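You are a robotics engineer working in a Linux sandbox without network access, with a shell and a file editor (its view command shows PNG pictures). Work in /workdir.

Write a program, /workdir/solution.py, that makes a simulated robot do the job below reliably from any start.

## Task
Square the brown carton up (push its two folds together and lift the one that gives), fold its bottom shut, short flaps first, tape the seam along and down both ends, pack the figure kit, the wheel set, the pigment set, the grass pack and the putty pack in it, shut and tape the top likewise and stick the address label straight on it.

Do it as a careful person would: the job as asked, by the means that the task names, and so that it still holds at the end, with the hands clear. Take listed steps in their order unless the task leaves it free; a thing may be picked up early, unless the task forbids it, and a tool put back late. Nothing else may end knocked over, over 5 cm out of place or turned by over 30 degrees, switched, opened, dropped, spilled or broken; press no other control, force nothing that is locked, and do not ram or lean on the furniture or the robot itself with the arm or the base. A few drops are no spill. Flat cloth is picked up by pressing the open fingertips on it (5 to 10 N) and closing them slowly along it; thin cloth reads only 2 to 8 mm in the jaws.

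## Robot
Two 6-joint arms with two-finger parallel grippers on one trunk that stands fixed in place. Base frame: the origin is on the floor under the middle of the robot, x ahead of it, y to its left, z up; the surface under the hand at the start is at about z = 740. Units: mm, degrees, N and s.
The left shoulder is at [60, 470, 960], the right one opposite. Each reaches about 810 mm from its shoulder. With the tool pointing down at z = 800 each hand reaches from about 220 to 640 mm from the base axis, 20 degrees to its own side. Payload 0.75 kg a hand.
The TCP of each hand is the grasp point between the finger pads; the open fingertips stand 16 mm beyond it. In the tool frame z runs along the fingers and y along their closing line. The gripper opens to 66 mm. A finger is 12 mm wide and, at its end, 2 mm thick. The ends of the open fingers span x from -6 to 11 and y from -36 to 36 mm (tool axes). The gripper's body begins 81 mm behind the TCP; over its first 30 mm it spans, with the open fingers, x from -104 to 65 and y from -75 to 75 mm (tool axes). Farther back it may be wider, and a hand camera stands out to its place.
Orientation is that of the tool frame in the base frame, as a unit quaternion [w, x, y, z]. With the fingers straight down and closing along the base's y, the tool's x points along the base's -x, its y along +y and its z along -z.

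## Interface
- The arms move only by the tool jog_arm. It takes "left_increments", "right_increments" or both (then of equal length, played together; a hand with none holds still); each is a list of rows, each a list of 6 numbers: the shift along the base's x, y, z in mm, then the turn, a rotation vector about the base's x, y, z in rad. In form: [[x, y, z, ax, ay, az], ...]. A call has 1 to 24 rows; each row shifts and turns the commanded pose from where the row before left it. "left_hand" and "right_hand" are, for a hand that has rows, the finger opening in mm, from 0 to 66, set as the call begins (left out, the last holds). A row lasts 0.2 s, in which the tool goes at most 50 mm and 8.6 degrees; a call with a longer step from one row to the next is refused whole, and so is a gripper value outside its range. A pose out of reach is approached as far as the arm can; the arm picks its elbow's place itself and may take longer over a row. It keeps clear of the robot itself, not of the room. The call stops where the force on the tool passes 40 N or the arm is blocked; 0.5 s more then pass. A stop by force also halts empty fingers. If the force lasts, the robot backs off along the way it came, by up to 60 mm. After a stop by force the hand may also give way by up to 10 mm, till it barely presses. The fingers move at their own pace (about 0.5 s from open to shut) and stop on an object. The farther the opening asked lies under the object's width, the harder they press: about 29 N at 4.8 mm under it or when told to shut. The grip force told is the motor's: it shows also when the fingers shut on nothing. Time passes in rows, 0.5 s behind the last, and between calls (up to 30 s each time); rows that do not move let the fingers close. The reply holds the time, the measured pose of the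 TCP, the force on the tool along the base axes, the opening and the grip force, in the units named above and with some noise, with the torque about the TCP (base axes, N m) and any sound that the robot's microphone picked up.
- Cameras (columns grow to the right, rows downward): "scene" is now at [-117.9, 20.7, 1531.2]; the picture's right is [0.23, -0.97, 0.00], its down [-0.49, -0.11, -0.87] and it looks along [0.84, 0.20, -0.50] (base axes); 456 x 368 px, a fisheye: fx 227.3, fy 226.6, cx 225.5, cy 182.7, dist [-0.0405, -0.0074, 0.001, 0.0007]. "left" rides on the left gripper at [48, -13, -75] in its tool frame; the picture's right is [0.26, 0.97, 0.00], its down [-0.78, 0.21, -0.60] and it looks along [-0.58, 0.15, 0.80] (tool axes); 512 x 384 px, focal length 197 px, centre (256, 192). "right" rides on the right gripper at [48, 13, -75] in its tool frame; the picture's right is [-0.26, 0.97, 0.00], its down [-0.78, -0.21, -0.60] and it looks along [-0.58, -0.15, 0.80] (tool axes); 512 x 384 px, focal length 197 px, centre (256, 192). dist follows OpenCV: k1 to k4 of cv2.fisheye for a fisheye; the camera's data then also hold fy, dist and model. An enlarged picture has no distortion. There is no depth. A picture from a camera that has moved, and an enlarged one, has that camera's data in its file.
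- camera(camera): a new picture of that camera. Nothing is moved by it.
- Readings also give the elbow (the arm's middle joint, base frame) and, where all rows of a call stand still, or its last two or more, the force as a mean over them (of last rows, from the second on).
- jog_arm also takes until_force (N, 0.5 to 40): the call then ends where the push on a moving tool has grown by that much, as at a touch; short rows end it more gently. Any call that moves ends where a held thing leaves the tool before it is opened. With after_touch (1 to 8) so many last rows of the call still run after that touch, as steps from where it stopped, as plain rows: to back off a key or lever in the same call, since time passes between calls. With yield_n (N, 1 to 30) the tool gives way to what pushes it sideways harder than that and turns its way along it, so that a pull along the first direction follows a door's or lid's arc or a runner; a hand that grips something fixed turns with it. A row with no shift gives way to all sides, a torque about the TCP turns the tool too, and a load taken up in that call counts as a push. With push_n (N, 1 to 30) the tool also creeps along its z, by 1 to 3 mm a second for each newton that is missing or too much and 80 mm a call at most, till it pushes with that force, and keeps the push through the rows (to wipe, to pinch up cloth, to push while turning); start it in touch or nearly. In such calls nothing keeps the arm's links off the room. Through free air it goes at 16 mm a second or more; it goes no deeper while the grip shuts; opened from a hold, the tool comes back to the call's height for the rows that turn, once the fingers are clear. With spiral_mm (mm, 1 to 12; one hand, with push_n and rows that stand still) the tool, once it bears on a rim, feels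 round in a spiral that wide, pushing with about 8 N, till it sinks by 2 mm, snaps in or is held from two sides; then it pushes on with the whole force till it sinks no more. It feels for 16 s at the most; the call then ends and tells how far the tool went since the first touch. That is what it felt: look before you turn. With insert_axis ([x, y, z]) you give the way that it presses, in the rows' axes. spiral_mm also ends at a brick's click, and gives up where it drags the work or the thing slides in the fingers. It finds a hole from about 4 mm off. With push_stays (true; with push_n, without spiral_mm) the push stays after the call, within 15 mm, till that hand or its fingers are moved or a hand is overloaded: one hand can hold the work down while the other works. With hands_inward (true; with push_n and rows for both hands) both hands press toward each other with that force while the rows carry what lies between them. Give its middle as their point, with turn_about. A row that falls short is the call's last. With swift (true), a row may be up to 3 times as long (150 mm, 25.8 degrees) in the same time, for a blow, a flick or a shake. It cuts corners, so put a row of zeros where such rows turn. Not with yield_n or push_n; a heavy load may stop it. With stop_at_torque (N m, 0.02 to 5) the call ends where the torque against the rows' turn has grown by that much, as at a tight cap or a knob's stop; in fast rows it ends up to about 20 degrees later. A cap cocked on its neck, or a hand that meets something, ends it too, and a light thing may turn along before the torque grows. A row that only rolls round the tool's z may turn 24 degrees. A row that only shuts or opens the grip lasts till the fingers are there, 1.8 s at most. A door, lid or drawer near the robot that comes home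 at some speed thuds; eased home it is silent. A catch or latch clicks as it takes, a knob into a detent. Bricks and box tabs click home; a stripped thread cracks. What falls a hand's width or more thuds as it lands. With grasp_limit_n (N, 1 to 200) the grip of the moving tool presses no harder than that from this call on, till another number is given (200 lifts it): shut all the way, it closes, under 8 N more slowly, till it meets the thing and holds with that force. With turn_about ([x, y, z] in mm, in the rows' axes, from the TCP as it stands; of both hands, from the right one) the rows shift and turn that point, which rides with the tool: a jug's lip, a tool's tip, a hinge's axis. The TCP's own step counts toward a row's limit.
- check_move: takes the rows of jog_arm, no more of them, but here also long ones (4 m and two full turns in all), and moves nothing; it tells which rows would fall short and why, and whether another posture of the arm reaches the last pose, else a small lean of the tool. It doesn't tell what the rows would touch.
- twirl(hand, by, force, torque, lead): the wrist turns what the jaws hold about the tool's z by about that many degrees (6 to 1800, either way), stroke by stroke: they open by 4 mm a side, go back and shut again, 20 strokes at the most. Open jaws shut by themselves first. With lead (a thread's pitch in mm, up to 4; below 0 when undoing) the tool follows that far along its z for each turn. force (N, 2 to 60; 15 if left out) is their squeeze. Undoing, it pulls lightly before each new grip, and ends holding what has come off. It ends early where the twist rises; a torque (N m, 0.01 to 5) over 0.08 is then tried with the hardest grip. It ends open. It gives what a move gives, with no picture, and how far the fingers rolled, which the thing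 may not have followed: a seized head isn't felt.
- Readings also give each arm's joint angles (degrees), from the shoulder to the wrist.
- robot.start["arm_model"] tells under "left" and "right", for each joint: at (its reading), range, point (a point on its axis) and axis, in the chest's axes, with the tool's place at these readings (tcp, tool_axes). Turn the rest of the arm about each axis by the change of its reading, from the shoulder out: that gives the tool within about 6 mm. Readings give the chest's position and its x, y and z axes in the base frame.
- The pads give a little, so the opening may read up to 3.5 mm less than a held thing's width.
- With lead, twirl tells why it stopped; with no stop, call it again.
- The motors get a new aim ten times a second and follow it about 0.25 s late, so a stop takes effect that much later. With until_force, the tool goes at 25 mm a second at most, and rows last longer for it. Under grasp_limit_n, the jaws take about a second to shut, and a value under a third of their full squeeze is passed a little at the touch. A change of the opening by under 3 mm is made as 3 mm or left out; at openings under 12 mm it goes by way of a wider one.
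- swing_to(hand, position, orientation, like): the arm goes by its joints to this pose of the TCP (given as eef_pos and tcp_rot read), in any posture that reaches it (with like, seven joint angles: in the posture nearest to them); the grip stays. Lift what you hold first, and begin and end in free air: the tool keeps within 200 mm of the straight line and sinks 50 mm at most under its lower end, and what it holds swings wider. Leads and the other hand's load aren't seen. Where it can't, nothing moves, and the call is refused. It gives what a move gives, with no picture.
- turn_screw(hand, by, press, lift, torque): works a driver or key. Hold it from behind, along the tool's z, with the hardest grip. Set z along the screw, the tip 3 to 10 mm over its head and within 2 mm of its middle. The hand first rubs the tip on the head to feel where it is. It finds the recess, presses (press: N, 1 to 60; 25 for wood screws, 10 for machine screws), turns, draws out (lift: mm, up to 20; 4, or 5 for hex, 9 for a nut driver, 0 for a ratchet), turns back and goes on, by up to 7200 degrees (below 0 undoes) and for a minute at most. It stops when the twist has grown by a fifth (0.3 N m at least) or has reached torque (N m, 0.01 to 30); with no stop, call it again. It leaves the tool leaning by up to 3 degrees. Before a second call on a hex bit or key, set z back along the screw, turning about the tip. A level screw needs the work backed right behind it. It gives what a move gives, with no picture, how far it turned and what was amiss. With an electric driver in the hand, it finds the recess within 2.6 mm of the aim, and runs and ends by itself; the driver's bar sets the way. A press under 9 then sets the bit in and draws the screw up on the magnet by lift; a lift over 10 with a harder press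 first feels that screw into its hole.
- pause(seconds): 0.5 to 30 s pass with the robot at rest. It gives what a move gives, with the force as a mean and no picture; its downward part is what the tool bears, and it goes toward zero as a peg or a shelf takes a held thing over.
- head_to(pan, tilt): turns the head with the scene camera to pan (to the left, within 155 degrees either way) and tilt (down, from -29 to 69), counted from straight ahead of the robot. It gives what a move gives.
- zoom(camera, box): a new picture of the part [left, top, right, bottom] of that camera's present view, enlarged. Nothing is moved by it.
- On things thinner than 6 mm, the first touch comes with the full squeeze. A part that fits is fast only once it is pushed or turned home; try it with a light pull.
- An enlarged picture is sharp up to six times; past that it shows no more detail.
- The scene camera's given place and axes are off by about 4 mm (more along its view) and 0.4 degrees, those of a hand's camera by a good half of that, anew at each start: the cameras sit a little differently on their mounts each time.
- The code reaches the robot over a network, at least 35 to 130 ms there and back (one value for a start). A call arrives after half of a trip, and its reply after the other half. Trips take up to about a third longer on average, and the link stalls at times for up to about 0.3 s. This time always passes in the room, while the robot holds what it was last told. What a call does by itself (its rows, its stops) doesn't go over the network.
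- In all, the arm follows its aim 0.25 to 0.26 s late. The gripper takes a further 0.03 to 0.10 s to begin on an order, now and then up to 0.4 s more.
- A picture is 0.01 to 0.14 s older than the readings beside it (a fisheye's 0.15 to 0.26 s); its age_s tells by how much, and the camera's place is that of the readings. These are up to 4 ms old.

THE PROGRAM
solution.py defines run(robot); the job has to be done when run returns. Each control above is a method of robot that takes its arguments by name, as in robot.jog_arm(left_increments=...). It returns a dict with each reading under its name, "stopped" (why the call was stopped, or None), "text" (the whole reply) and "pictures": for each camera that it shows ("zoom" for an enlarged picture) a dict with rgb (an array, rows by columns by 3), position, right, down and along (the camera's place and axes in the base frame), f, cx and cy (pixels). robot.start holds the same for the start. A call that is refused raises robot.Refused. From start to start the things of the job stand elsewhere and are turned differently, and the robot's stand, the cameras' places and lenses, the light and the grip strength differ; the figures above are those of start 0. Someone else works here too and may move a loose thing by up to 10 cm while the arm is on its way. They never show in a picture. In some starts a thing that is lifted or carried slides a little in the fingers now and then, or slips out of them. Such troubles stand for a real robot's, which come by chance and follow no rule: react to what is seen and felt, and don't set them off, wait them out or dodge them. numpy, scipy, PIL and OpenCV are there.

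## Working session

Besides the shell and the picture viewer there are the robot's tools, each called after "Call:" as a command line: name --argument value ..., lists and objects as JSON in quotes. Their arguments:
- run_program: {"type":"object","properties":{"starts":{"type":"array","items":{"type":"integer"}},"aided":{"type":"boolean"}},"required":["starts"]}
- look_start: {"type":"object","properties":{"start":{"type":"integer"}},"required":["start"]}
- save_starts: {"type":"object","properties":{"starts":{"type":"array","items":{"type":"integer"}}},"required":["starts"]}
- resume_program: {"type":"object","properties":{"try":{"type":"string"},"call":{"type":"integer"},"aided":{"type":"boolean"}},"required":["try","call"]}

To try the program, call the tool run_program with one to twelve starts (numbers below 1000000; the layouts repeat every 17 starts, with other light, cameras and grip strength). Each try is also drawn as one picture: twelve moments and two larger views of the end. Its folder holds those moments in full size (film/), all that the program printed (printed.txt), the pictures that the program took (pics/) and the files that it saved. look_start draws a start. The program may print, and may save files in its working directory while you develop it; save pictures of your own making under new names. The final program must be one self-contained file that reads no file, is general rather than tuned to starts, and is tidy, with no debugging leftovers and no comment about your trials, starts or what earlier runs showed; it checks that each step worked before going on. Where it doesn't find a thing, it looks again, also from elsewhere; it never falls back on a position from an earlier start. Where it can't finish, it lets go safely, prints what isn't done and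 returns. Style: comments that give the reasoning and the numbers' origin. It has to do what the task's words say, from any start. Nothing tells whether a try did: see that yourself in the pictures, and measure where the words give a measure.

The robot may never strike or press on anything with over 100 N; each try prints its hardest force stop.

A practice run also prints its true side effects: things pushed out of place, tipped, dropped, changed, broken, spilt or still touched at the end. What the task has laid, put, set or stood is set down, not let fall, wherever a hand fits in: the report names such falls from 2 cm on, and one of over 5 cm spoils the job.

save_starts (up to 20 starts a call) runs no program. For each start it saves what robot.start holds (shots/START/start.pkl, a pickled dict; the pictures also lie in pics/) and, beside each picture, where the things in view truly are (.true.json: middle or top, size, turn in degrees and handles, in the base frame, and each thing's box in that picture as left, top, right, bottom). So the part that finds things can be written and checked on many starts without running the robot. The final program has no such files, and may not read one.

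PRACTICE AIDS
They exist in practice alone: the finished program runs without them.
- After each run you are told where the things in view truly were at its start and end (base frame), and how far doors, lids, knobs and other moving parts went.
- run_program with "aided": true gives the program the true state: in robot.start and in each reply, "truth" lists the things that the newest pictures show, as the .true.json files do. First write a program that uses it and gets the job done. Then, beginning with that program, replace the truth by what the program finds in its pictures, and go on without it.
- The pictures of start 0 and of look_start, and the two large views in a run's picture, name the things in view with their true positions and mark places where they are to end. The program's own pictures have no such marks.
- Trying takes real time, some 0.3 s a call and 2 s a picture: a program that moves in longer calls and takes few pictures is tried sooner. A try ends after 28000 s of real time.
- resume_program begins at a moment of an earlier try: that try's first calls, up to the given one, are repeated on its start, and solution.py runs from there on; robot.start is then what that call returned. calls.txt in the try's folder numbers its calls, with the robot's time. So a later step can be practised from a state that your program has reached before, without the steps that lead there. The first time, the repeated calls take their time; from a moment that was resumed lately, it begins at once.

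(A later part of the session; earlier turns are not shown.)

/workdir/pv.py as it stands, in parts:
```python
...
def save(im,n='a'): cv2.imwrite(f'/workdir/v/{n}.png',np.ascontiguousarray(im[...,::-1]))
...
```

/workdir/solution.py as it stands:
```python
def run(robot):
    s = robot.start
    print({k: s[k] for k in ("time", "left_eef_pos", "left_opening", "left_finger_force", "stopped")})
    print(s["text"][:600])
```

View /tmp/s1024.png

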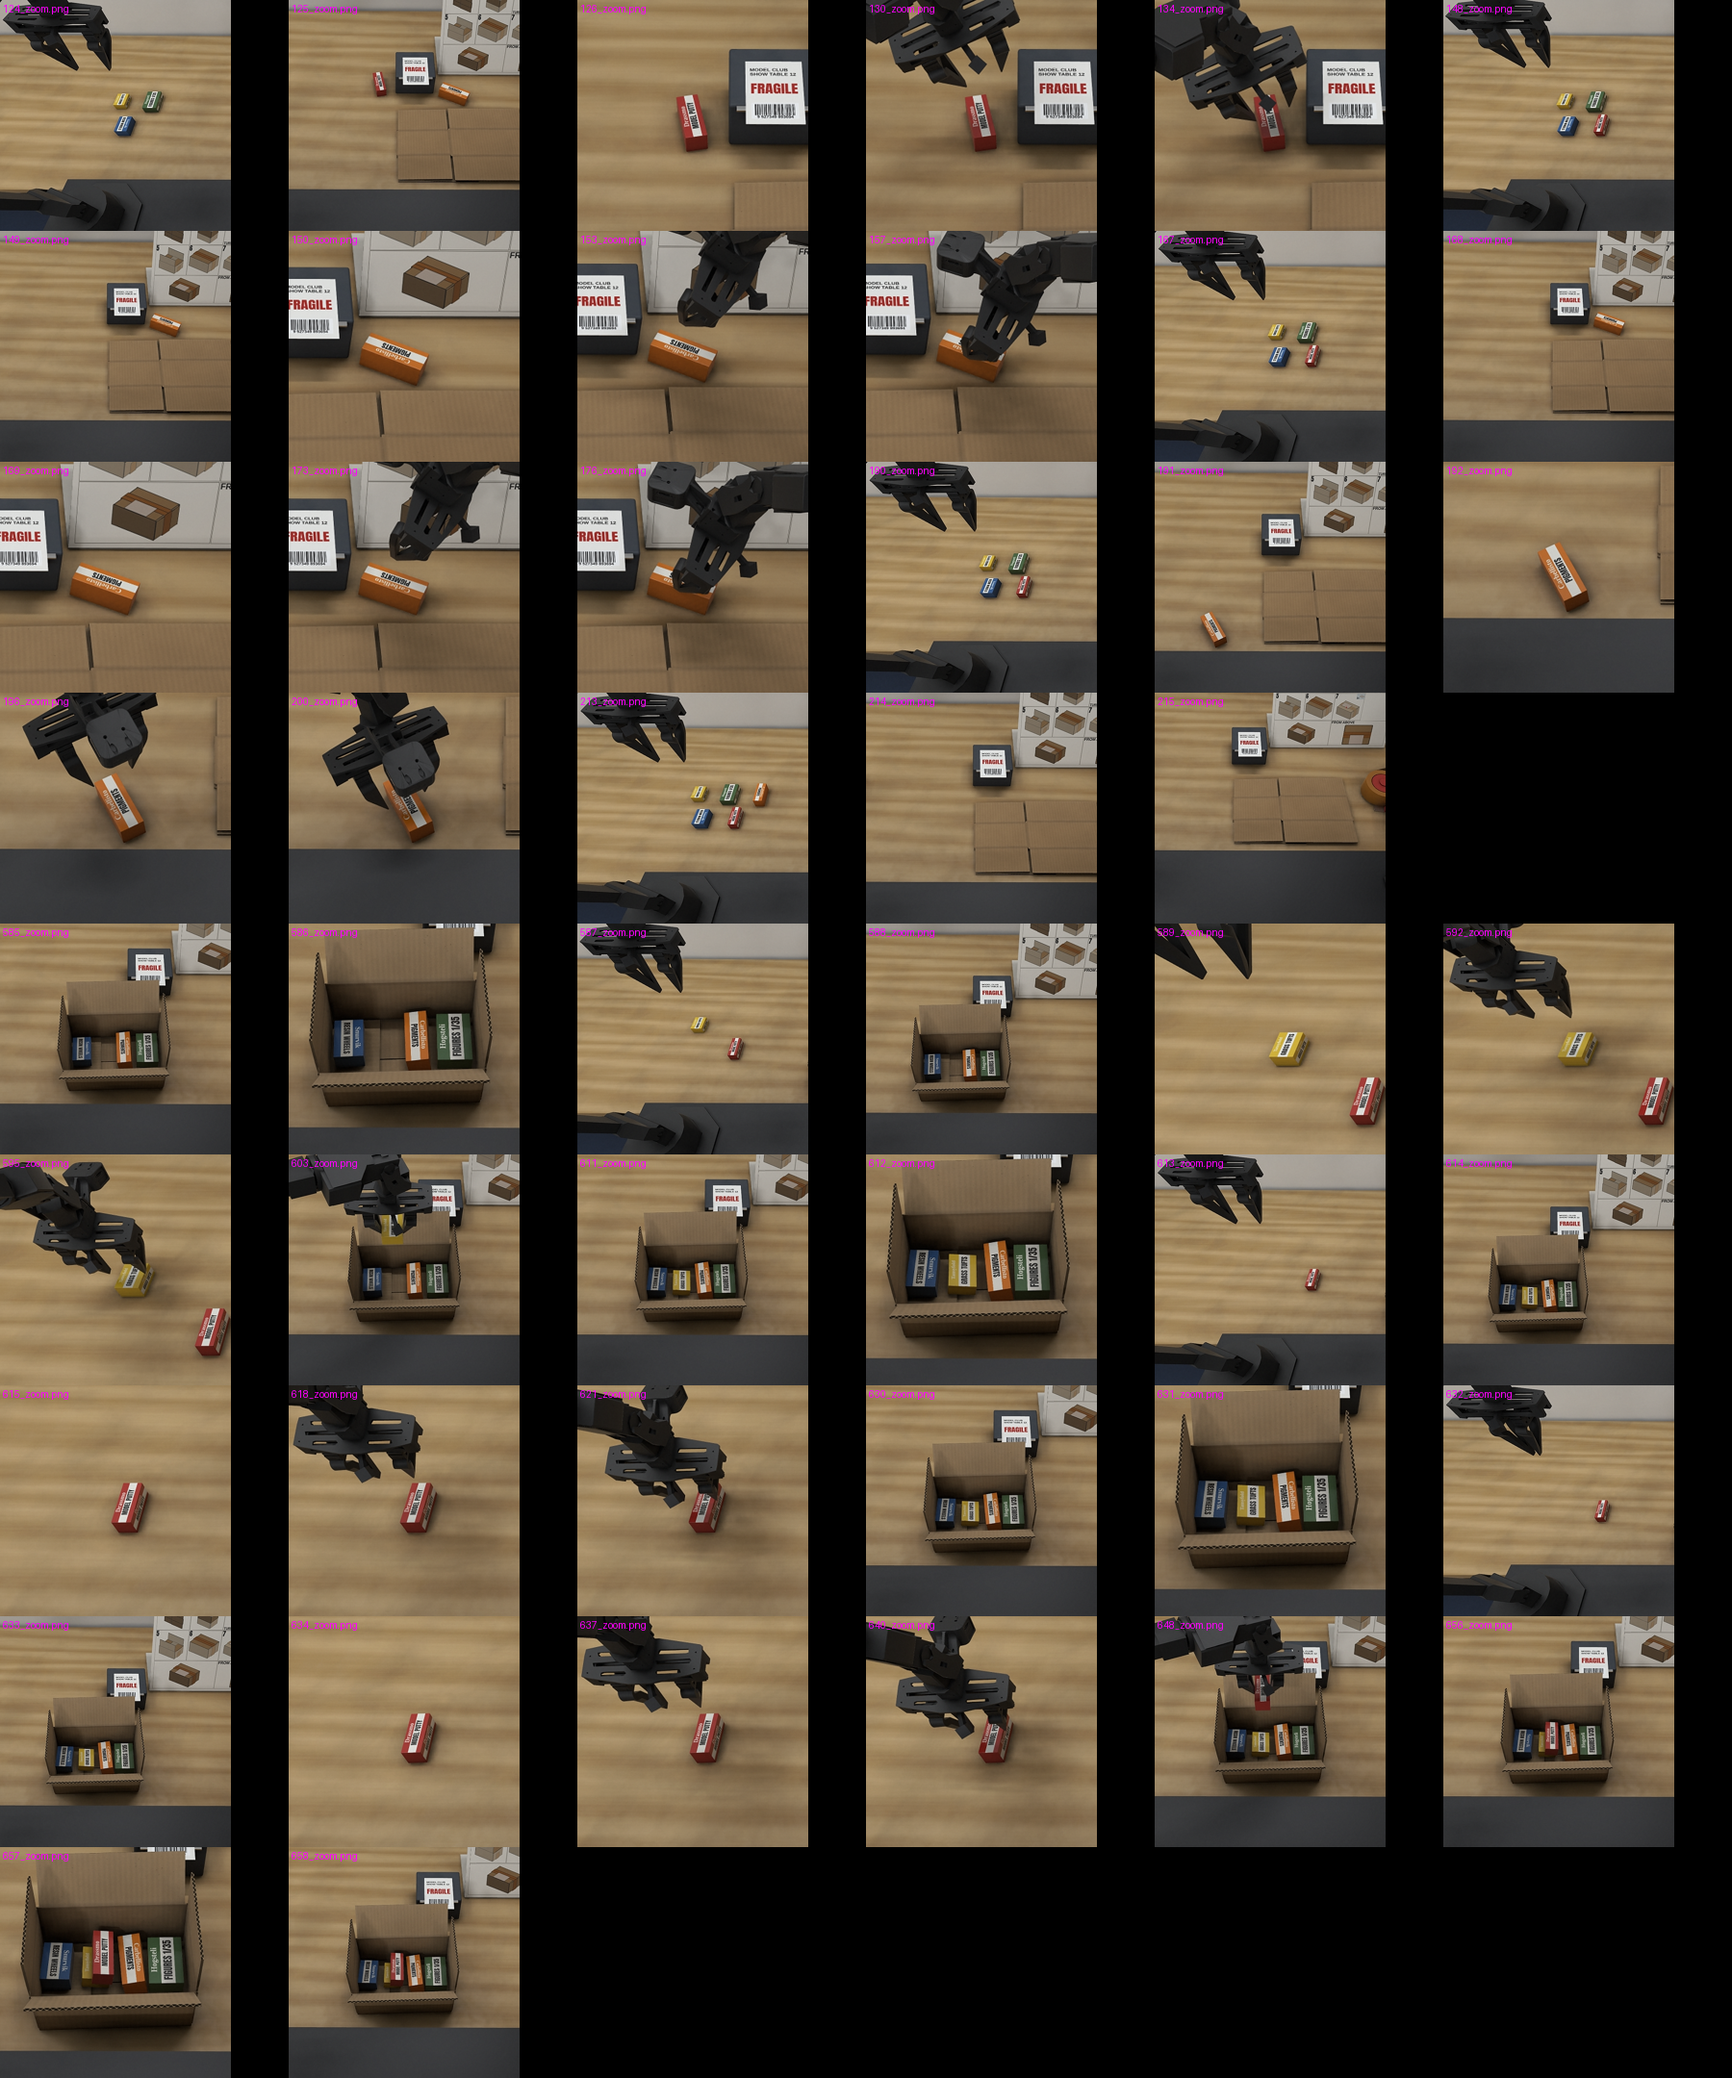

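Call:
resume_program --try "112_start1020" --call 55

```text
start 1020: the program ran to its end; ended at 71 s after 0 calls; force stops 0; side effects: pigment set is still touched; picture: runs/113_start1020/film.png
truly, at the start (base frame, mm): brown carton middle [365.0, -65.0, 742.0], turned -90.0 degrees; figure kit middle [318.0, 117.0, 753.0], turned 177.0 degrees; brown carton inside top [325.0, -65.0, 818.0], turned -90.0 degrees; wheel set middle [320.0, 228.0, 755.0], turned 90.0 degrees; pigment set middle [486.0, 243.0, 757.0], turned -48.0 degrees; grass pack middle [476.0, 85.0, 752.0], turned -24.0 degrees; putty pack middle [620.0, 138.0, 754.0], turned 61.0 degrees; address label middle [580.0, -10.0, 815.0], turned -90.0 degrees; brown carton front bottom flap middle [281.0, -65.0, 742.0], turned to 0.0 degrees (shut 90.0, open 0.0); brown carton back wall middle [365.0, -215.0, 751.0], turned to 178.0 degrees (shut 90.0, open 0.0); brown carton back bottom flap middle [281.0, -215.0, 751.0], turned to 0.0 degrees (shut 90.0, open 0.0); brown carton left wall middle [365.0, -30.0, 748.0], turned to 2.0 degrees (shut 90.0, open 0.0); brown carton left bottom flap middle [285.0, -30.0, 748.0], turned to 0.0 degrees (shut 90.0, open 0.0); brown carton front top flap middle [449.0, -65.0, 742.0], turned to 0.0 degrees (shut 90.0, open 0.0); brown carton back top flap middle [449.0, -215.0, 751.0], turned to 0.0 degrees (shut 90.0, open 0.0); brown carton left top flap middle [445.0, -30.0, 748.0], turned to 0.0 degrees (shut 90.0, open 0.0)
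truly, at the end (base frame, mm): brown carton middle [365.0, -65.0, 742.0], turned -90.0 degrees; figure kit middle [318.0, 117.0, 753.0], turned 177.0 degrees; brown carton inside top [325.0, -65.0, 818.0], turned -90.0 degrees; wheel set middle [320.0, 228.0, 755.0], turned 90.0 degrees; pigment set middle [482.0, 243.0, 805.0], turned -48.0 degrees; grass pack middle [476.0, 85.0, 752.0], turned -24.0 degrees; putty pack middle [620.0, 138.0, 754.0], turned 61.0 degrees; address label middle [580.0, -10.0, 815.0], turned -90.0 degrees; brown carton left top flap middle [445.0, -30.0, 748.0], turned to 0.0 degrees (shut 90.0, open 0.0); label feeder middle [606.0, -10.0, 777.0], turned -90.0 degrees; brown carton left wall middle [365.0, -30.0, 748.0], turned to 2.0 degrees (shut 90.0, open 0.0); brown carton front top flap middle [449.0, -65.0, 742.0], turned to 0.0 degrees (shut 90.0, open 0.0); brown carton left bottom flap middle [285.0, -30.0, 748.0], turned to 0.0 degrees (shut 90.0, open 0.0); brown carton front bottom flap middle [281.0, -65.0, 742.0], turned to 0.0 degrees (shut 90.0, open 0.0); red tape gun middle [394.0, -433.0, 769.0], turned -10.0 degrees; brown carton back bottom flap middle [281.0, -215.0, 751.0], turned to 0.0 degrees (shut 90.0, open 0.0)
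truly, parts that move: brown carton front bottom flap turns from 90 (shut) to 0 (open) degrees: 0 at the start, 0 to 0 on the way, 0 at the end; brown carton back wall turns from 90 (shut) to 0 (open) degrees: 178 at the start, 178 to 178 on the way, 178 at the end; brown carton back bottom flap turns from 90 (shut) to 0 (open) degrees: 0 at the start, 0 to 0 on the way, 0 at the end; brown carton left wall turns from 90 (shut) to 0 (open) degrees: 2 at the start, 2 to 2 on the way, 2 at the end; brown carton left bottom flap turns from 90 (shut) to 0 (open) degrees: 0 at the start, 0 to 0 on the way, 0 at the end; brown carton front top flap turns from 90 (shut) to 0 (open) degrees: 0 at the start, 0 to 0 on the way, 0 at the end; brown carton back top flap turns from 90 (shut) to 0 (open) degrees: 0 at the start, 0 to 0 on the way, 0 at the end; brown carton left top flap turns from 90 (shut) to 0 (open) degrees: 0 at the start, 0 to 0 on the way, 0 at the end
{'time': 70.5, 'left_eef_pos': [480.1, 240.8, 823.8], 'left_opening': 33.4, 'left_finger_force': 10.0, 'stopped': None}
time: 70.5
left_eef_pos: [480.1, 240.8, 823.8]
left_tcp_rot: [0.108, 0.419, 0.901, -0.036]
left_wrist_force: [-1.6, 0.6, -8.6]
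left_ft_torque: [-0.17, -0.24, 0.06]
left_opening: 33.4
left_finger_force: 10.0
left_joint angles: [27.1, 28.0, 0.0, 98.5, 5.5, 41.0, -26.4]
left_elbow: [232.0, 381.9, 1197.1]
right_eef_pos: [280.9, -383.9, 1157.6]
right_tcp_rot: [-0.013, 0.018, 1.0, 0.006]
right_wrist_force: [2.5, 0.2, -0.6]
right_ft_torque: [0.02, -0.03, 0.05]
right_opening: 66.0
right_finger_force: 0.0
right_joint angles: [20.3, -19.4, 0.0, 91.0, 1.2, 109.6, 22.8]
right_elbow: [18.9, -485.0, 1262.9]
```

Call:
resume_program --try "112_start1020" --call 56

```text
start 1020: the program ran to its end; ended at 73 s after 0 calls; force stops 0; side effects: none; picture: runs/114_start1020/film.png
truly, at the start (base frame, mm): brown carton middle [365.0, -65.0, 742.0], turned -90.0 degrees; figure kit middle [318.0, 117.0, 753.0], turned 177.0 degrees; brown carton inside top [325.0, -65.0, 818.0], turned -90.0 degrees; wheel set middle [320.0, 228.0, 755.0], turned 90.0 degrees; pigment set middle [486.0, 243.0, 757.0], turned -48.0 degrees; grass pack middle [476.0, 85.0, 752.0], turned -24.0 degrees; putty pack middle [620.0, 138.0, 754.0], turned 61.0 degrees; address label middle [580.0, -10.0, 815.0], turned -90.0 degrees; brown carton front bottom flap middle [281.0, -65.0, 742.0], turned to 0.0 degrees (shut 90.0, open 0.0); brown carton back wall middle [365.0, -215.0, 751.0], turned to 178.0 degrees (shut 90.0, open 0.0); brown carton back bottom flap middle [281.0, -215.0, 751.0], turned to 0.0 degrees (shut 90.0, open 0.0); brown carton left wall middle [365.0, -30.0, 748.0], turned to 2.0 degrees (shut 90.0, open 0.0); brown carton left bottom flap middle [285.0, -30.0, 748.0], turned to 0.0 degrees (shut 90.0, open 0.0); brown carton front top flap middle [449.0, -65.0, 742.0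], turned to 0.0 degrees (shut 90.0, open 0.0); brown carton back top flap middle [449.0, -215.0, 751.0], turned to 0.0 degrees (shut 90.0, open 0.0); brown carton left top flap middle [445.0, -30.0, 748.0], turned to 0.0 degrees (shut 90.0, open 0.0)
truly, at the end (base frame, mm): figure kit middle [318.0, 117.0, 753.0], turned 177.0 degrees; brown carton inside top [325.0, -65.0, 818.0], turned -90.0 degrees; wheel set middle [320.0, 228.0, 755.0], turned 90.0 degrees; pigment set middle [522.0, 316.0, 757.0], turned -37.0 degrees; grass pack middle [476.0, 85.0, 752.0], turned -24.0 degrees; putty pack middle [620.0, 138.0, 754.0], turned 61.0 degrees; address label middle [580.0, -10.0, 815.0], turned -90.0 degrees; red tape gun middle [394.0, -433.0, 769.0], turned -10.0 degrees; label feeder middle [606.0, -10.0, 777.0], turned -90.0 degrees; brown carton back bottom flap middle [281.0, -215.0, 751.0], turned to 0.0 degrees (shut 90.0, open 0.0); brown carton back wall middle [365.0, -215.0, 751.0], turned to 178.0 degrees (shut 90.0, open 0.0); brown carton left top flap middle [445.0, -30.0, 748.0], turned to 0.0 degrees (shut 90.0, open 0.0)
truly, parts that move: brown carton front bottom flap turns from 90 (shut) to 0 (open) degrees: 0 at the start, 0 to 0 on the way, 0 at the end; brown carton back wall turns from 90 (shut) to 0 (open) degrees: 178 at the start, 178 to 178 on the way, 178 at the end; brown carton back bottom flap turns from 90 (shut) to 0 (open) degrees: 0 at the start, 0 to 0 on the way, 0 at the end; brown carton left wall turns from 90 (shut) to 0 (open) degrees: 2 at the start, 2 to 2 on the way, 2 at the end; brown carton left bottom flap turns from 90 (shut) to 0 (open) degrees: 0 at the start, 0 to 0 on the way, 0 at the end; brown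 carton front top flap turns from 90 (shut) to 0 (open) degrees: 0 at the start, 0 to 0 on the way, 0 at the end; brown carton back top flap turns from 90 (shut) to 0 (open) degrees: 0 at the start, 0 to 0 on the way, 0 at the end; brown carton left top flap turns from 90 (shut) to 0 (open) degrees: 0 at the start, 0 to 0 on the way, 0 at the end
{'time': 73.2, 'left_eef_pos': [545.8, 397.5, 829.1], 'left_opening': 1.4, 'left_finger_force': 0.1, 'stopped': 'stopped in row 5 (left hand): the held thing left the tool; the commanded pose is now the measured one'}
time: 73.2
left_eef_pos: [545.8, 397.5, 829.1]
left_tcp_rot: [0.118, 0.238, 0.964, -0.012]
left_wrist_force: [-0.2, 0.4, 0.4]
left_ft_torque: [-0.05, 0.22, 0.02]
left_opening: 1.4
left_finger_force: 0.1
left_joint angles: [7.3, 29.1, 0.0, 95.4, 4.3, 42.3, -23.2]
left_elbow: [256.0, 444.9, 1193.1]
right_eef_pos: [280.8, -383.9, 1157.7]
right_tcp_rot: [-0.013, 0.018, 1.0, 0.006]
right_wrist_force: [2.5, 0.2, 2.0]
right_ft_torque: [-0.09, 0.26, 0.05]
right_opening: 66.0
right_finger_force: 0.0
right_joint angles: [20.3, -19.4, 0.0, 91.0, 1.2, 109.6, 22.8]
right_elbow: [18.9, -485.0, 1262.9]
left
```

Call:
resume_program --try "112_start1020" --call 73

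```text
start 1020: the program ran to its end; ended at 96 s after 0 calls; force stops 0; side effects: pigment set is still touched; picture: runs/115_start1020/film.png
truly, at the start (base frame, mm): brown carton middle [365.0, -65.0, 742.0], turned -90.0 degrees; figure kit middle [318.0, 117.0, 753.0], turned 177.0 degrees; brown carton inside top [325.0, -65.0, 818.0], turned -90.0 degrees; wheel set middle [320.0, 228.0, 755.0], turned 90.0 degrees; pigment set middle [486.0, 243.0, 757.0], turned -48.0 degrees; grass pack middle [476.0, 85.0, 752.0], turned -24.0 degrees; putty pack middle [620.0, 138.0, 754.0], turned 61.0 degrees; address label middle [580.0, -10.0, 815.0], turned -90.0 degrees; brown carton front bottom flap middle [281.0, -65.0, 742.0], turned to 0.0 degrees (shut 90.0, open 0.0); brown carton back wall middle [365.0, -215.0, 751.0], turned to 178.0 degrees (shut 90.0, open 0.0); brown carton back bottom flap middle [281.0, -215.0, 751.0], turned to 0.0 degrees (shut 90.0, open 0.0); brown carton left wall middle [365.0, -30.0, 748.0], turned to 2.0 degrees (shut 90.0, open 0.0); brown carton left bottom flap middle [285.0, -30.0, 748.0], turned to 0.0 degrees (shut 90.0, open 0.0); brown carton front top flap middle [449.0, -65.0, 742.0], turned to 0.0 degrees (shut 90.0, open 0.0); brown carton back top flap middle [449.0, -215.0, 751.0], turned to 0.0 degrees (shut 90.0, open 0.0); brown carton left top flap middle [445.0, -30.0, 748.0], turned to 0.0 degrees (shut 90.0, open 0.0)
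truly, at the end (base frame, mm): figure kit middle [318.0, 117.0, 753.0], turned 177.0 degrees; brown carton inside top [325.0, -65.0, 818.0], turned -90.0 degrees; wheel set middle [320.0, 228.0, 755.0], turned 90.0 degrees; pigment set middle [519.0, 315.0, 804.0], turned -36.0 degrees; grass pack middle [476.0, 85.0, 752.0], turned -24.0 degrees; putty pack middle [620.0, 138.0, 754.0], turned 61.0 degrees; address label middle [580.0, -10.0, 815.0], turned -90.0 degrees; label feeder middle [606.0, -10.0, 777.0], turned -90.0 degrees; brown carton left top flap middle [445.0, -30.0, 748.0], turned to 0.0 degrees (shut 90.0, open 0.0); brown carton left wall middle [365.0, -30.0, 748.0], turned to 2.0 degrees (shut 90.0, open 0.0); brown carton front top flap middle [449.0, -65.0, 742.0], turned to 0.0 degrees (shut 90.0, open 0.0); red tape gun middle [394.0, -433.0, 769.0], turned -10.0 degrees; brown carton left bottom flap middle [285.0, -30.0, 748.0], turned to 0.0 degrees (shut 90.0, open 0.0); brown carton back bottom flap middle [281.0, -215.0, 751.0], turned to 0.0 degrees (shut 90.0, open 0.0); brown carton back wall middle [365.0, -215.0, 751.0], turned to 178.0 degrees (shut 90.0, open 0.0)
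truly, parts that move: brown carton front bottom flap turns from 90 (shut) to 0 (open) degrees: 0 at the start, 0 to 0 on the way, 0 at the end; brown carton back wall turns from 90 (shut) to 0 (open) degrees: 178 at the start, 178 to 178 on the way, 178 at the end; brown carton back bottom flap turns from 90 (shut) to 0 (open) degrees: 0 at the start, 0 to 0 on the way, 0 at the end; brown carton left wall turns from 90 (shut) to 0 (open) degrees: 2 at the start, 2 to 2 on the way, 2 at the end; brown carton left bottom flap turns from 90 (shut) to 0 (open) degrees: 0 at the start, 0 to 0 on the way, 0 at the end; brown carton front top flap turns from 90 (shut) to 0 (open) degrees: 0 at the start, 0 to 0 on the way, 0 at the end; brown carton back top flap turns from 90 (shut) to 0 (open) degrees: 0 at the start, 0 to 0 on the way, 0 at the end; brown carton left top flap turns from 90 (shut) to 0 (open) degrees: 0 at the start, 0 to 0 on the way, 0 at the end
{'time': 96.0, 'left_eef_pos': [516.1, 313.3, 823.0], 'left_opening': 33.4, 'left_finger_force': 9.9, 'stopped': None}
time: 96.0
left_eef_pos: [516.1, 313.3, 823.0]
left_tcp_rot: [0.112, 0.318, 0.941, -0.023]
left_wrist_force: [-1.7, 0.4, -8.5]
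left_ft_torque: [-0.13, -0.25, 0.05]
left_opening: 33.4
left_finger_force: 9.9
left_joint angles: [17.8, 28.6, 0.0, 97.6, 4.3, 41.1, -22.6]
left_elbow: [247.0, 409.9, 1195.1]
right_eef_pos: [280.8, -382.7, 1152.1]
right_tcp_rot: [-0.019, 0.018, 1.0, 0.004]
right_wrist_force: [4.6, 1.1, 1.9]
right_ft_torque: [-0.01, 0.11, 0.04]
right_opening: 66.0
right_finger_force: 0.0
right_joint angles: [20.5, -19.2, 0.0, 92.0, 1.3, 109.1, 23.0]
right_elbow: [19.9, -485.0, 1262.9]
l
```

Call:
resume_program --try "112_start1020" --call 110

```text
start 1020: the program ran to its end; ended at 156 s after 0 calls; force stops 0; side effects: wheel set is still touched; pigment set was dropped, not set down; picture: runs/116_start1020/film.png
truly, at the start (base frame, mm): brown carton middle [365.0, -65.0, 742.0], turned -90.0 degrees; figure kit middle [318.0, 117.0, 753.0], turned 177.0 degrees; brown carton inside top [325.0, -65.0, 818.0], turned -90.0 degrees; wheel set middle [320.0, 228.0, 755.0], turned 90.0 degrees; pigment set middle [486.0, 243.0, 757.0], turned -48.0 degrees; grass pack middle [476.0, 85.0, 752.0], turned -24.0 degrees; putty pack middle [620.0, 138.0, 754.0], turned 61.0 degrees; address label middle [580.0, -10.0, 815.0], turned -90.0 degrees; brown carton front bottom flap middle [281.0, -65.0, 742.0], turned to 0.0 degrees (shut 90.0, open 0.0); brown carton back wall middle [365.0, -215.0, 751.0], turned to 178.0 degrees (shut 90.0, open 0.0); brown carton back bottom flap middle [281.0, -215.0, 751.0], turned to 0.0 degrees (shut 90.0, open 0.0); brown carton left wall middle [365.0, -30.0, 748.0], turned to 2.0 degrees (shut 90.0, open 0.0); brown carton left bottom flap middle [285.0, -30.0, 748.0], turned to 0.0 degrees (shut 90.0, open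 0.0); brown carton front top flap middle [449.0, -65.0, 742.0], turned to 0.0 degrees (shut 90.0, open 0.0); brown carton back top flap middle [449.0, -215.0, 751.0], turned to 0.0 degrees (shut 90.0, open 0.0); brown carton left top flap middle [445.0, -30.0, 748.0], turned to 0.0 degrees (shut 90.0, open 0.0)
truly, at the end (base frame, mm): figure kit middle [318.0, 117.0, 753.0], turned 177.0 degrees; brown carton inside top [325.0, -65.0, 818.0], turned -90.0 degrees; wheel set middle [431.0, 559.0, 807.0], turned -180.0 degrees; pigment set middle [315.0, 368.0, 757.0], turned -4.0 degrees; grass pack middle [476.0, 85.0, 752.0], turned -24.0 degrees; putty pack middle [620.0, 138.0, 754.0], turned 61.0 degrees; address label middle [580.0, -10.0, 815.0], turned -90.0 degrees; red tape gun middle [394.0, -433.0, 769.0], turned -10.0 degrees; brown carton back bottom flap middle [281.0, -215.0, 751.0], turned to 0.0 degrees (shut 90.0, open 0.0); brown carton back wall middle [365.0, -215.0, 751.0], turned to 178.0 degrees (shut 90.0, open 0.0)
truly, parts that move: brown carton front bottom flap turns from 90 (shut) to 0 (open) degrees: 0 at the start, 0 to 0 on the way, 0 at the end; brown carton back wall turns from 90 (shut) to 0 (open) degrees: 178 at the start, 178 to 178 on the way, 178 at the end; brown carton back bottom flap turns from 90 (shut) to 0 (open) degrees: 0 at the start, 0 to 0 on the way, 0 at the end; brown carton left wall turns from 90 (shut) to 0 (open) degrees: 2 at the start, 2 to 2 on the way, 2 at the end; brown carton left bottom flap turns from 90 (shut) to 0 (open) degrees: 0 at the start, 0 to 0 on the way, 0 at the end; brown carton front top flap turns from 90 (shut) to 0 (open) degrees: 0 at the start, 0 to 0 on the way, 0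 at the end; brown carton back top flap turns from 90 (shut) to 0 (open) degrees: 0 at the start, 0 to 0 on the way, 0 at the end; brown carton left top flap turns from 90 (shut) to 0 (open) degrees: 0 at the start, 0 to 0 on the way, 0 at the end
{'time': 155.8, 'left_eef_pos': [431.9, 557.1, 832.9], 'left_opening': 43.0, 'left_finger_force': 9.9, 'stopped': None}
time: 155.8
left_eef_pos: [431.9, 557.1, 832.9]
left_tcp_rot: [0.126, 0.014, 0.992, 0.008]
left_wrist_force: [-9.3, -2.0, 1.4]
left_ft_torque: [-0.14, 0.2, 0.04]
left_opening: 43.0
left_finger_force: 9.9
left_joint angles: [-14.7, 12.4, 0.0, 123.2, 5.7, 30.4, -20.8]
left_elbow: [178.0, 500.9, 1240.1]
right_eef_pos: [281.1, -382.6, 1151.0]
right_tcp_rot: [-0.022, 0.018, 1.0, 0.002]
right_wrist_force: [2.2, 0.6, 0.5]
right_ft_torque: [-0.13, 0.12, 0.01]
right_opening: 66.0
right_finger_force: 0.0
right_joint angles: [20.5, -19.0, 0.0, 92.0, 1.3, 109.2, 23.0]
right_elbow: [20.9, -485.0, 1262.9]
l
```

Call:
resume_program --try "112_start1024" --call 133

```text
start 1024: the program ran to its end; ended at 203 s after 0 calls; force stops 0; side effects: none; picture: runs/117_start1024/film.png
truly, at the start (base frame, mm): figure kit middle [270.0, 82.0, 753.0], turned -90.0 degrees; brown carton inside top [325.0, -115.0, 818.0], turned -90.0 degrees; wheel set middle [349.0, 150.0, 755.0], turned -156.0 degrees; pigment set middle [540.0, -181.0, 757.0], turned 63.0 degrees; grass pack middle [538.0, 175.0, 752.0], turned -6.0 degrees; putty pack middle [584.0, 51.0, 754.0], turned 12.0 degrees; address label middle [580.0, -60.0, 815.0], turned -90.0 degrees; brown carton left bottom flap middle [285.0, -80.0, 748.0], turned to 0.0 degrees (shut 90.0, open 0.0); brown carton front bottom flap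 middle [281.0, -115.0, 742.0], turned to 0.0 degrees (shut 90.0, open 0.0); brown carton left wall middle [365.0, -80.0, 748.0], turned to 2.0 degrees (shut 90.0, open 0.0); brown carton back bottom flap middle [281.0, -265.0, 751.0], turned to 0.0 degrees (shut 90.0, open 0.0); brown carton back wall middle [365.0, -265.0, 751.0], turned to 178.0 degrees (shut 90.0, open 0.0); brown carton left top flap middle [445.0, -80.0, 748.0], turned to 0.0 degrees (shut 90.0, open 0.0); brown carton front top flap middle [449.0, -115.0, 742.0], turned to 0.0 degrees (shut 90.0, open 0.0); brown carton back top flap middle [449.0, -265.0, 751.0], turned to 0.0 degrees (shut 90.0, open 0.0); label feeder middle [606.0, -60.0, 777.0], turned -90.0 degrees
truly, at the end (base frame, mm): figure kit middle [547.0, 493.0, 753.0], turned 1.0 degrees; brown carton inside top [325.0, -115.0, 818.0], turned -90.0 degrees; wheel set middle [427.0, 562.0, 755.0], turned -180.0 degrees; pigment set middle [546.0, -183.0, 757.0], turned 64.0 degrees; grass pack middle [550.0, 612.0, 752.0], turned 0.0 degrees; putty pack middle [433.0, 443.0, 754.0], turned 1.0 degrees; address label middle [580.0, -60.0, 815.0], turned -90.0 degrees; brown carton front top flap middle [449.0, -115.0, 742.0], turned to 0.0 degrees (shut 90.0, open 0.0); brown carton back top flap middle [449.0, -265.0, 751.0], turned to 0.0 degrees (shut 90.0, open 0.0); label feeder middle [606.0, -60.0, 777.0], turned -90.0 degrees; brown carton left top flap middle [445.0, -80.0, 748.0], turned to 0.0 degrees (shut 90.0, open 0.0); brown carton back wall middle [365.0, -265.0, 751.0], turned to 178.0 degrees (shut 90.0, open 0.0); brown carton left wall middle [365.0, -80.0, 748.0], turned to 2.0 degrees (shut 90.0, open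 0.0); carton leaflet middle [734.0, -350.0, 873.0], turned -90.0 degrees; brown carton front bottom flap middle [281.0, -115.0, 742.0], turned to 0.0 degrees (shut 90.0, open 0.0); brown carton back bottom flap middle [281.0, -265.0, 751.0], turned to 0.0 degrees (shut 90.0, open 0.0)
truly, parts that move: brown carton left bottom flap turns from 90 (shut) to 0 (open) degrees: 0 at the start, 0 to 0 on the way, 0 at the end; brown carton front bottom flap turns from 90 (shut) to 0 (open) degrees: 0 at the start, 0 to 0 on the way, 0 at the end; brown carton left wall turns from 90 (shut) to 0 (open) degrees: 2 at the start, 2 to 2 on the way, 2 at the end; brown carton back bottom flap turns from 90 (shut) to 0 (open) degrees: 0 at the start, 0 to 0 on the way, 0 at the end; brown carton back wall turns from 90 (shut) to 0 (open) degrees: 178 at the start, 178 to 178 on the way, 178 at the end; brown carton left top flap turns from 90 (shut) to 0 (open) degrees: 0 at the start, 0 to 0 on the way, 0 at the end; brown carton front top flap turns from 90 (shut) to 0 (open) degrees: 0 at the start, 0 to 0 on the way, 0 at the end; brown carton back top flap turns from 90 (shut) to 0 (open) degrees: 0 at the start, 0 to 0 on the way, 0 at the end
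{'time': 202.5, 'left_eef_pos': [293.6, 383.5, 1158.0], 'left_opening': 48.3, 'left_finger_force': 0.1, 'stopped': 'stopped in row 4 (right hand): the held thing left the tool; the commanded pose is now the measured one'}
time: 202.5
left_eef_pos: [293.6, 383.5, 1158.0]
left_tcp_rot: [0.021, -0.028, 0.999, 0.022]
left_wrist_force: [3.5, -2.5, 5.4]
left_ft_torque: [0.15, 0.25, 0.06]
left_opening: 48.3
left_finger_force: 0.1
left_joint angles: [23.0, -18.7, 0.0, 90.4, -3.5, 107.1, 25.2]
left_elbow: [23.0, 485.9, 1263.1]
right_eef_pos: [535.1, -184.3, 826.0]
right_tcp_rot: [0.193, -0.542, 0.817, 0.04]
right_wrist_force: [-2.8, -1.5, -0.4]
right_ft_torque: [0.15, -0.19, -0.09]
right_opening: 9.6
right_finger_force: 0.0
right_joint angles: [28.8, 36.0, 0.0, 85.6, 10.5, 37.1, -45.5]
right_elbow: [256.9, -362.0, 1167.
```

Call:
resume_program --try "112_start1024" --call 566

```text
start 1024: the program ran to its end; ended at 1201 s after 0 calls; force stops 0; side effects: putty pack is still touched; picture: runs/118_start1024/film.png
truly, at the start (base frame, mm): figure kit middle [270.0, 82.0, 753.0], turned -90.0 degrees; brown carton inside top [325.0, -115.0, 818.0], turned -90.0 degrees; wheel set middle [349.0, 150.0, 755.0], turned -156.0 degrees; pigment set middle [540.0, -181.0, 757.0], turned 63.0 degrees; grass pack middle [538.0, 175.0, 752.0], turned -6.0 degrees; putty pack middle [584.0, 51.0, 754.0], turned 12.0 degrees; address label middle [580.0, -60.0, 815.0], turned -90.0 degrees; brown carton left bottom flap middle [285.0, -80.0, 748.0], turned to 0.0 degrees (shut 90.0, open 0.0); brown carton front bottom flap middle [281.0, -115.0, 742.0], turned to 0.0 degrees (shut 90.0, open 0.0); brown carton left wall middle [365.0, -80.0, 748.0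], turned to 2.0 degrees (shut 90.0, open 0.0); brown carton back bottom flap middle [281.0, -265.0, 751.0], turned to 0.0 degrees (shut 90.0, open 0.0); brown carton back wall middle [365.0, -265.0, 751.0], turned to 178.0 degrees (shut 90.0, open 0.0); brown carton left top flap middle [445.0, -80.0, 748.0], turned to 0.0 degrees (shut 90.0, open 0.0); brown carton front top flap middle [449.0, -115.0, 742.0], turned to 0.0 degrees (shut 90.0, open 0.0); brown carton back top flap middle [449.0, -265.0, 751.0], turned to 0.0 degrees (shut 90.0, open 0.0); label feeder middle [606.0, -60.0, 777.0], turned -90.0 degrees
truly, at the end (base frame, mm): brown carton middle [260.0, 24.0, 787.0], turned 93.0 degrees; figure kit middle [358.0, -49.0, 760.0], turned 0.0 degrees; brown carton inside top [336.0, 27.0, 748.0], turned 93.0 degrees; wheel set middle [352.0, 116.0, 762.0], turned -178.0 degrees; pigment set middle [357.0, 2.0, 763.0], turned -177.0 degrees; grass pack middle [354.0, 57.0, 758.0], turned 1.0 degrees; putty pack middle [433.0, 440.0, 805.0], turned 2.0 degrees; address label middle [580.0, -60.0, 815.0], turned -90.0 degrees; brown carton right wall middle [331.0, 139.0, 787.0], turned to 89.9 degrees (shut 90.0, open 0.0); brown carton right top flap middle [331.0, 139.0, 867.0], turned to 0.4 degrees (shut 90.0, open 0.0); brown carton right bottom flap middle [333.0, 101.0, 746.0], turned to 89.8 degrees (shut 90.0, open 0.0); brown carton back top flap middle [438.0, 32.0, 862.0], turned to -40.6 degrees (shut 90.0, open 0.0); brown carton back wall middle [413.0, 31.0, 787.0], turned to 90.1 degrees (shut 90.0, open 0.0); brown carton left top flap middle [342.0, -84.0, 867.0], turned to -0.0 degrees (shut 90.0, open 0.0); red tape gun middle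 [390.0, -487.0, 769.0], turned -8.0 degrees; brown carton back bottom flap middle [375.0, 29.0, 742.0], turned to 90.1 degrees (shut 90.0, open 0.0)
truly, parts that move: brown carton left bottom flap turns from 90 (shut) to 0 (open) degrees: 0 at the start, 0 to 137.4 on the way, 89.8 at the end; brown carton front bottom flap turns from 90 (shut) to 0 (open) degrees: 0 at the start, 0 to 90.3 on the way, 90.1 at the end; brown carton left wall turns from 90 (shut) to 0 (open) degrees: 2 at the start, 2 to 132.8 on the way, 89.9 at the end; brown carton back bottom flap turns from 90 (shut) to 0 (open) degrees: 0 at the start, 0 to 90.3 on the way, 90.1 at the end; brown carton back wall turns from 90 (shut) to 0 (open) degrees: 178 at the start, 47.2 to 178 on the way, 90.1 at the end; brown carton left top flap turns from 90 (shut) to 0 (open) degrees: 0 at the start, 0 to 0 on the way, -0 at the end; brown carton front top flap turns from 90 (shut) to 0 (open) degrees: 0 at the start, -75.5 to 2.4 on the way, -42.6 at the end; brown carton back top flap turns from 90 (shut) to 0 (open) degrees: 0 at the start, -72.4 to 1.5 on the way, -40.6 at the end
{'time': 1201.2, 'left_eef_pos': [428.9, 436.6, 820.9], 'left_opening': 29.1, 'left_finger_force': 12.4, 'stopped': None}
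time: 1201.2
left_eef_pos: [428.9, 436.6, 820.9]
left_tcp_rot: [0.123, -0.01, 0.992, 0.009]
left_wrist_force: [-0.1, -0.4, -7.5]
left_ft_torque: [-0.12, -0.24, 0.06]
left_opening: 29.1
left_finger_force: 12.4
left_joint angles: [6.7, 12.7, 0.0, 125.9, -6.0, 27.6, 12.8]
left_elbow: [183.0, 454.9, 1240.1]
right_eef_pos: [287.0, -383.8, 1151.3]
right_tcp_rot: [0.005, -0.027, 1.0, 0.007]
right_wrist_force: [0.0, 0.0, 0.0]
right_ft_torque: [-0.01, 0.02, -0.03]
right_opening: 0.0
right_finger_force: 16.7
right_joint angles: [20.3, -20.0, 0.0, 92.8, 0.6, 106.5, 17.4]
right_elbow: [15.9, -486.0, 1261.
```

Call:
resume_program --try "112_start1024" --call 567

```text
start 1024: the program ran to its end; ended at 1202 s after 0 calls; force stops 0; side effects: putty pack is still touched; picture: runs/119_start1024/film.png
truly, at the start (base frame, mm): figure kit middle [270.0, 82.0, 753.0], turned -90.0 degrees; brown carton inside top [325.0, -115.0, 818.0], turned -90.0 degrees; wheel set middle [349.0, 150.0, 755.0], turned -156.0 degrees; pigment set middle [540.0, -181.0, 757.0], turned 63.0 degrees; grass pack middle [538.0, 175.0, 752.0], turned -6.0 degrees; putty pack middle [584.0, 51.0, 754.0], turned 12.0 degrees; address label middle [580.0, -60.0, 815.0], turned -90.0 degrees; brown carton left bottom flap middle [285.0, -80.0, 748.0], turned to 0.0 degrees (shut 90.0, open 0.0); brown carton front bottom flap middle [281.0, -115.0, 742.0], turned to 0.0 degrees (shut 90.0, open 0.0); brown carton left wall middle [365.0, -80.0, 748.0], turned to 2.0 degrees (shut 90.0, open 0.0); brown carton back bottom flap middle [281.0, -265.0, 751.0], turned to 0.0 degrees (shut 90.0, open 0.0); brown carton back wall middle [365.0, -265.0, 751.0], turned to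 178.0 degrees (shut 90.0, open 0.0); brown carton left top flap middle [445.0, -80.0, 748.0], turned to 0.0 degrees (shut 90.0, open 0.0); brown carton front top flap middle [449.0, -115.0, 742.0], turned to 0.0 degrees (shut 90.0, open 0.0); brown carton back top flap middle [449.0, -265.0, 751.0], turned to 0.0 degrees (shut 90.0, open 0.0); label feeder middle [606.0, -60.0, 777.0], turned -90.0 degrees
truly, at the end (base frame, mm): brown carton middle [260.0, 24.0, 787.0], turned 93.0 degrees; figure kit middle [358.0, -49.0, 760.0], turned 0.0 degrees; brown carton inside top [336.0, 27.0, 748.0], turned 93.0 degrees; wheel set middle [352.0, 116.0, 762.0], turned -178.0 degrees; pigment set middle [357.0, 2.0, 763.0], turned -177.0 degrees; grass pack middle [354.0, 57.0, 758.0], turned 1.0 degrees; putty pack middle [433.0, 441.0, 806.0], turned 2.0 degrees; address label middle [580.0, -60.0, 815.0], turned -90.0 degrees; brown carton right wall middle [331.0, 139.0, 787.0], turned to 89.9 degrees (shut 90.0, open 0.0); brown carton right top flap middle [331.0, 139.0, 867.0], turned to 0.4 degrees (shut 90.0, open 0.0); brown carton right bottom flap middle [333.0, 101.0, 746.0], turned to 89.8 degrees (shut 90.0, open 0.0); brown carton back top flap middle [438.0, 32.0, 862.0], turned to -40.6 degrees (shut 90.0, open 0.0); brown carton back wall middle [413.0, 31.0, 787.0], turned to 90.1 degrees (shut 90.0, open 0.0); brown carton left top flap middle [342.0, -84.0, 867.0], turned to -0.0 degrees (shut 90.0, open 0.0); red tape gun middle [390.0, -487.0, 769.0], turned -8.0 degrees; brown carton back bottom flap middle [375.0, 29.0, 742.0], turned to 90.1 degrees (shut 90.0, open 0.0)
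truly, parts that move: brown carton left bottom flap turns from 90 (shut) to 0 (open) degrees: 0 at the start, 0 to 0 on the way, 0 at the end; brown carton front bottom flap turns from 90 (shut) to 0 (open) degrees: 0 at the start, 0 to 0 on the way, 0 at the end; brown carton left wall turns from 90 (shut) to 0 (open) degrees: 2 at the start, 2 to 2 on the way, 2 at the end; brown carton back bottom flap turns from 90 (shut) to 0 (open) degrees: 0 at the start, 0 to 90.1 on the way, 90.1 at the end; brown carton back wall turns from 90 (shut) to 0 (open) degrees: 178 at the start, 90.1 to 178 on the way, 90.1 at the end; brown carton left top flap turns from 90 (shut) to 0 (open) degrees: 0 at the start, 0 to 0 on the way, -0 at the end; brown carton front top flap turns from 90 (shut) to 0 (open) degrees: 0 at the start, 0 to 0 on the way, 0 at the end; brown carton back top flap turns from 90 (shut) to 0 (open) degrees: 0 at the start, -40.6 to 0 on the way, -40.6 at the end
{'time': 1202.4, 'left_eef_pos': [428.9, 437.2, 821.6], 'left_opening': 28.5, 'left_finger_force': 20.5, 'stopped': None}
time: 1202.4
left_eef_pos: [428.9, 437.2, 821.6]
left_tcp_rot: [0.122, -0.009, 0.992, 0.01]
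left_wrist_force: [0.1, -0.2, -7.5]
left_mean force: [-0.33, 0.33, -7.97]
left_ft_torque: [-0.1, -0.29, 0.0]
left_opening: 28.5
left_finger_force: 20.5
left_joint angles: [6.7, 12.6, 0.0, 125.8, -6.3, 28.0, 13.0]
left_elbow: [183.2, 456.0, 1239.9]
right_eef_pos: [286.9, -383.9, 1151.4]
right_tcp_rot: [0.005, -0.027, 1.0, 0.007]
right_wrist_force: [-0.3, 0.5, -0.4]
right_mean force: [0.09, -0.04, 0.0]
right_ft_torque: [-0.02, 0.0, -0.05]
right_opening: 0.0
right_finger_force: 15.6
right_joint angles: [20
```

```bash
cd /workdir && cp v/final3.py solution.py && cmp solution.py runs/112_start1020/solution.py && echo "restored, identical to the tested file"
python3 - <<'E'
import glob,os,re,json
from PIL import Image, ImageDraw
starts=[1020,1021,1022,1023,1024,1025,1026,1031,1032,1033]
im=Image.new('RGB',(400*5,400*2))
for k,s in enumerate(starts):
    d=f'runs/112_start{s}'
    calls=[l.split() for l in open(d+'/calls.txt') if l.strip()]
    seq=''.join({'jog_arm':'j','pause':'p','zoom':'z','camera':'c','head_to':'h'}.get(c[3],'?') for c in calls)
    # pick rounds: two confirming looks, then the run of moves
    picks=[(m.start()+1,len(m.group(1))) for m in re.finditer(r'zjj?pzjpz(j+)p',seq)]
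    print(s,len(calls),'calls; hand-camera looks',seq.count('c'),'; picks (call, moves):',picks)
    last=[p for p in picks if p[0]<300][-1][0]
    zi=[i for i,ch in enumerate(seq) if ch=='z']
    n=next(j for j,i in enumerate(zi) if i>last+10)
    fs=sorted(glob.glob(d+'/pics/*_zoom.png'),key=lambda f:int(os.path.basename(f).split('_')[0]))
    t=Image.open(fs[n]).convert('RGB').resize((400,400));ImageDraw.Draw(t).text((4,4),str(s),fill=(255,0,255))
    im.paste(t,(400*(k%5),400*(k//5)))
im.save('/tmp/parked.png')
E
```

```text
restored, identical to the tested file
1020 828 calls; hand-camera looks 5 ; picks (call, moves): [(46, 8), (64, 7), (81, 9), (100, 9), (119, 9), (138, 10), (158, 9), (177, 10), (484, 5), (509, 5), (534, 5), (559, 5), (584, 5)]
1021 748 calls; hand-camera looks 5 ; picks (call, moves): [(46, 9), (65, 9), (84, 10), (104, 10), (124, 9), (405, 5), (430, 5), (455, 5), (480, 5), (505, 5)]
1022 776 calls; hand-camera looks 5 ; picks (call, moves): [(46, 10), (67, 10), (87, 9), (106, 10), (126, 9), (431, 5), (456, 5), (481, 5), (506, 5), (531, 5)]
1023 760 calls; hand-camera looks 5 ; picks (call, moves): [(46, 9), (65, 9), (84, 9), (103, 10), (123, 9), (417, 5), (442, 5), (467, 5), (492, 5), (517, 5)]
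1024 837 calls; hand-camera looks 5 ; picks (call, moves): [(46, 10), (66, 9), (85, 9), (104, 10), (124, 7), (141, 10), (161, 10), (457, 5), (482, 5), (507, 5), (532, 5), (557, 7), (576, 5)]
1025 779 calls; hand-camera looks 5 ; picks (call, moves): [(46, 4), (60, 10), (81, 10), (101, 9), (120, 9), (139, 9), (420, 5), (445, 5), (470, 5), (495, 5), (520, 5)]
1026 799 calls; hand-camera looks 5 ; picks (call, moves): [(46, 10), (66, 10), (86, 9), (105, 9), (124, 10), (144, 9), (440, 5), (465, 5), (490, 5), (515, 5), (540, 5)]
1031 766 calls; hand-camera looks 5 ; picks (call, moves): [(46, 9), (65, 10), (86, 9), (105, 9), (124, 10), (406, 5), (431, 5), (456, 5), (481, 5), (506, 5)]
1032 780 calls; hand-camera looks 5 ; picks (call, moves): [(46, 9), (65, 9), (84, 10), (104, 9), (123, 10), (421, 5), (446, 5), (471, 5), (496, 5), (521, 5)]
1033 763 calls; hand-camera looks 5 ; picks (call, moves): [(46, 9), (65, 9), (84, 10), (104, 4), (118, 9), (137, 9), (418, 5), (443, 5), (468, 5), (493, 5), (518, 5)]
```

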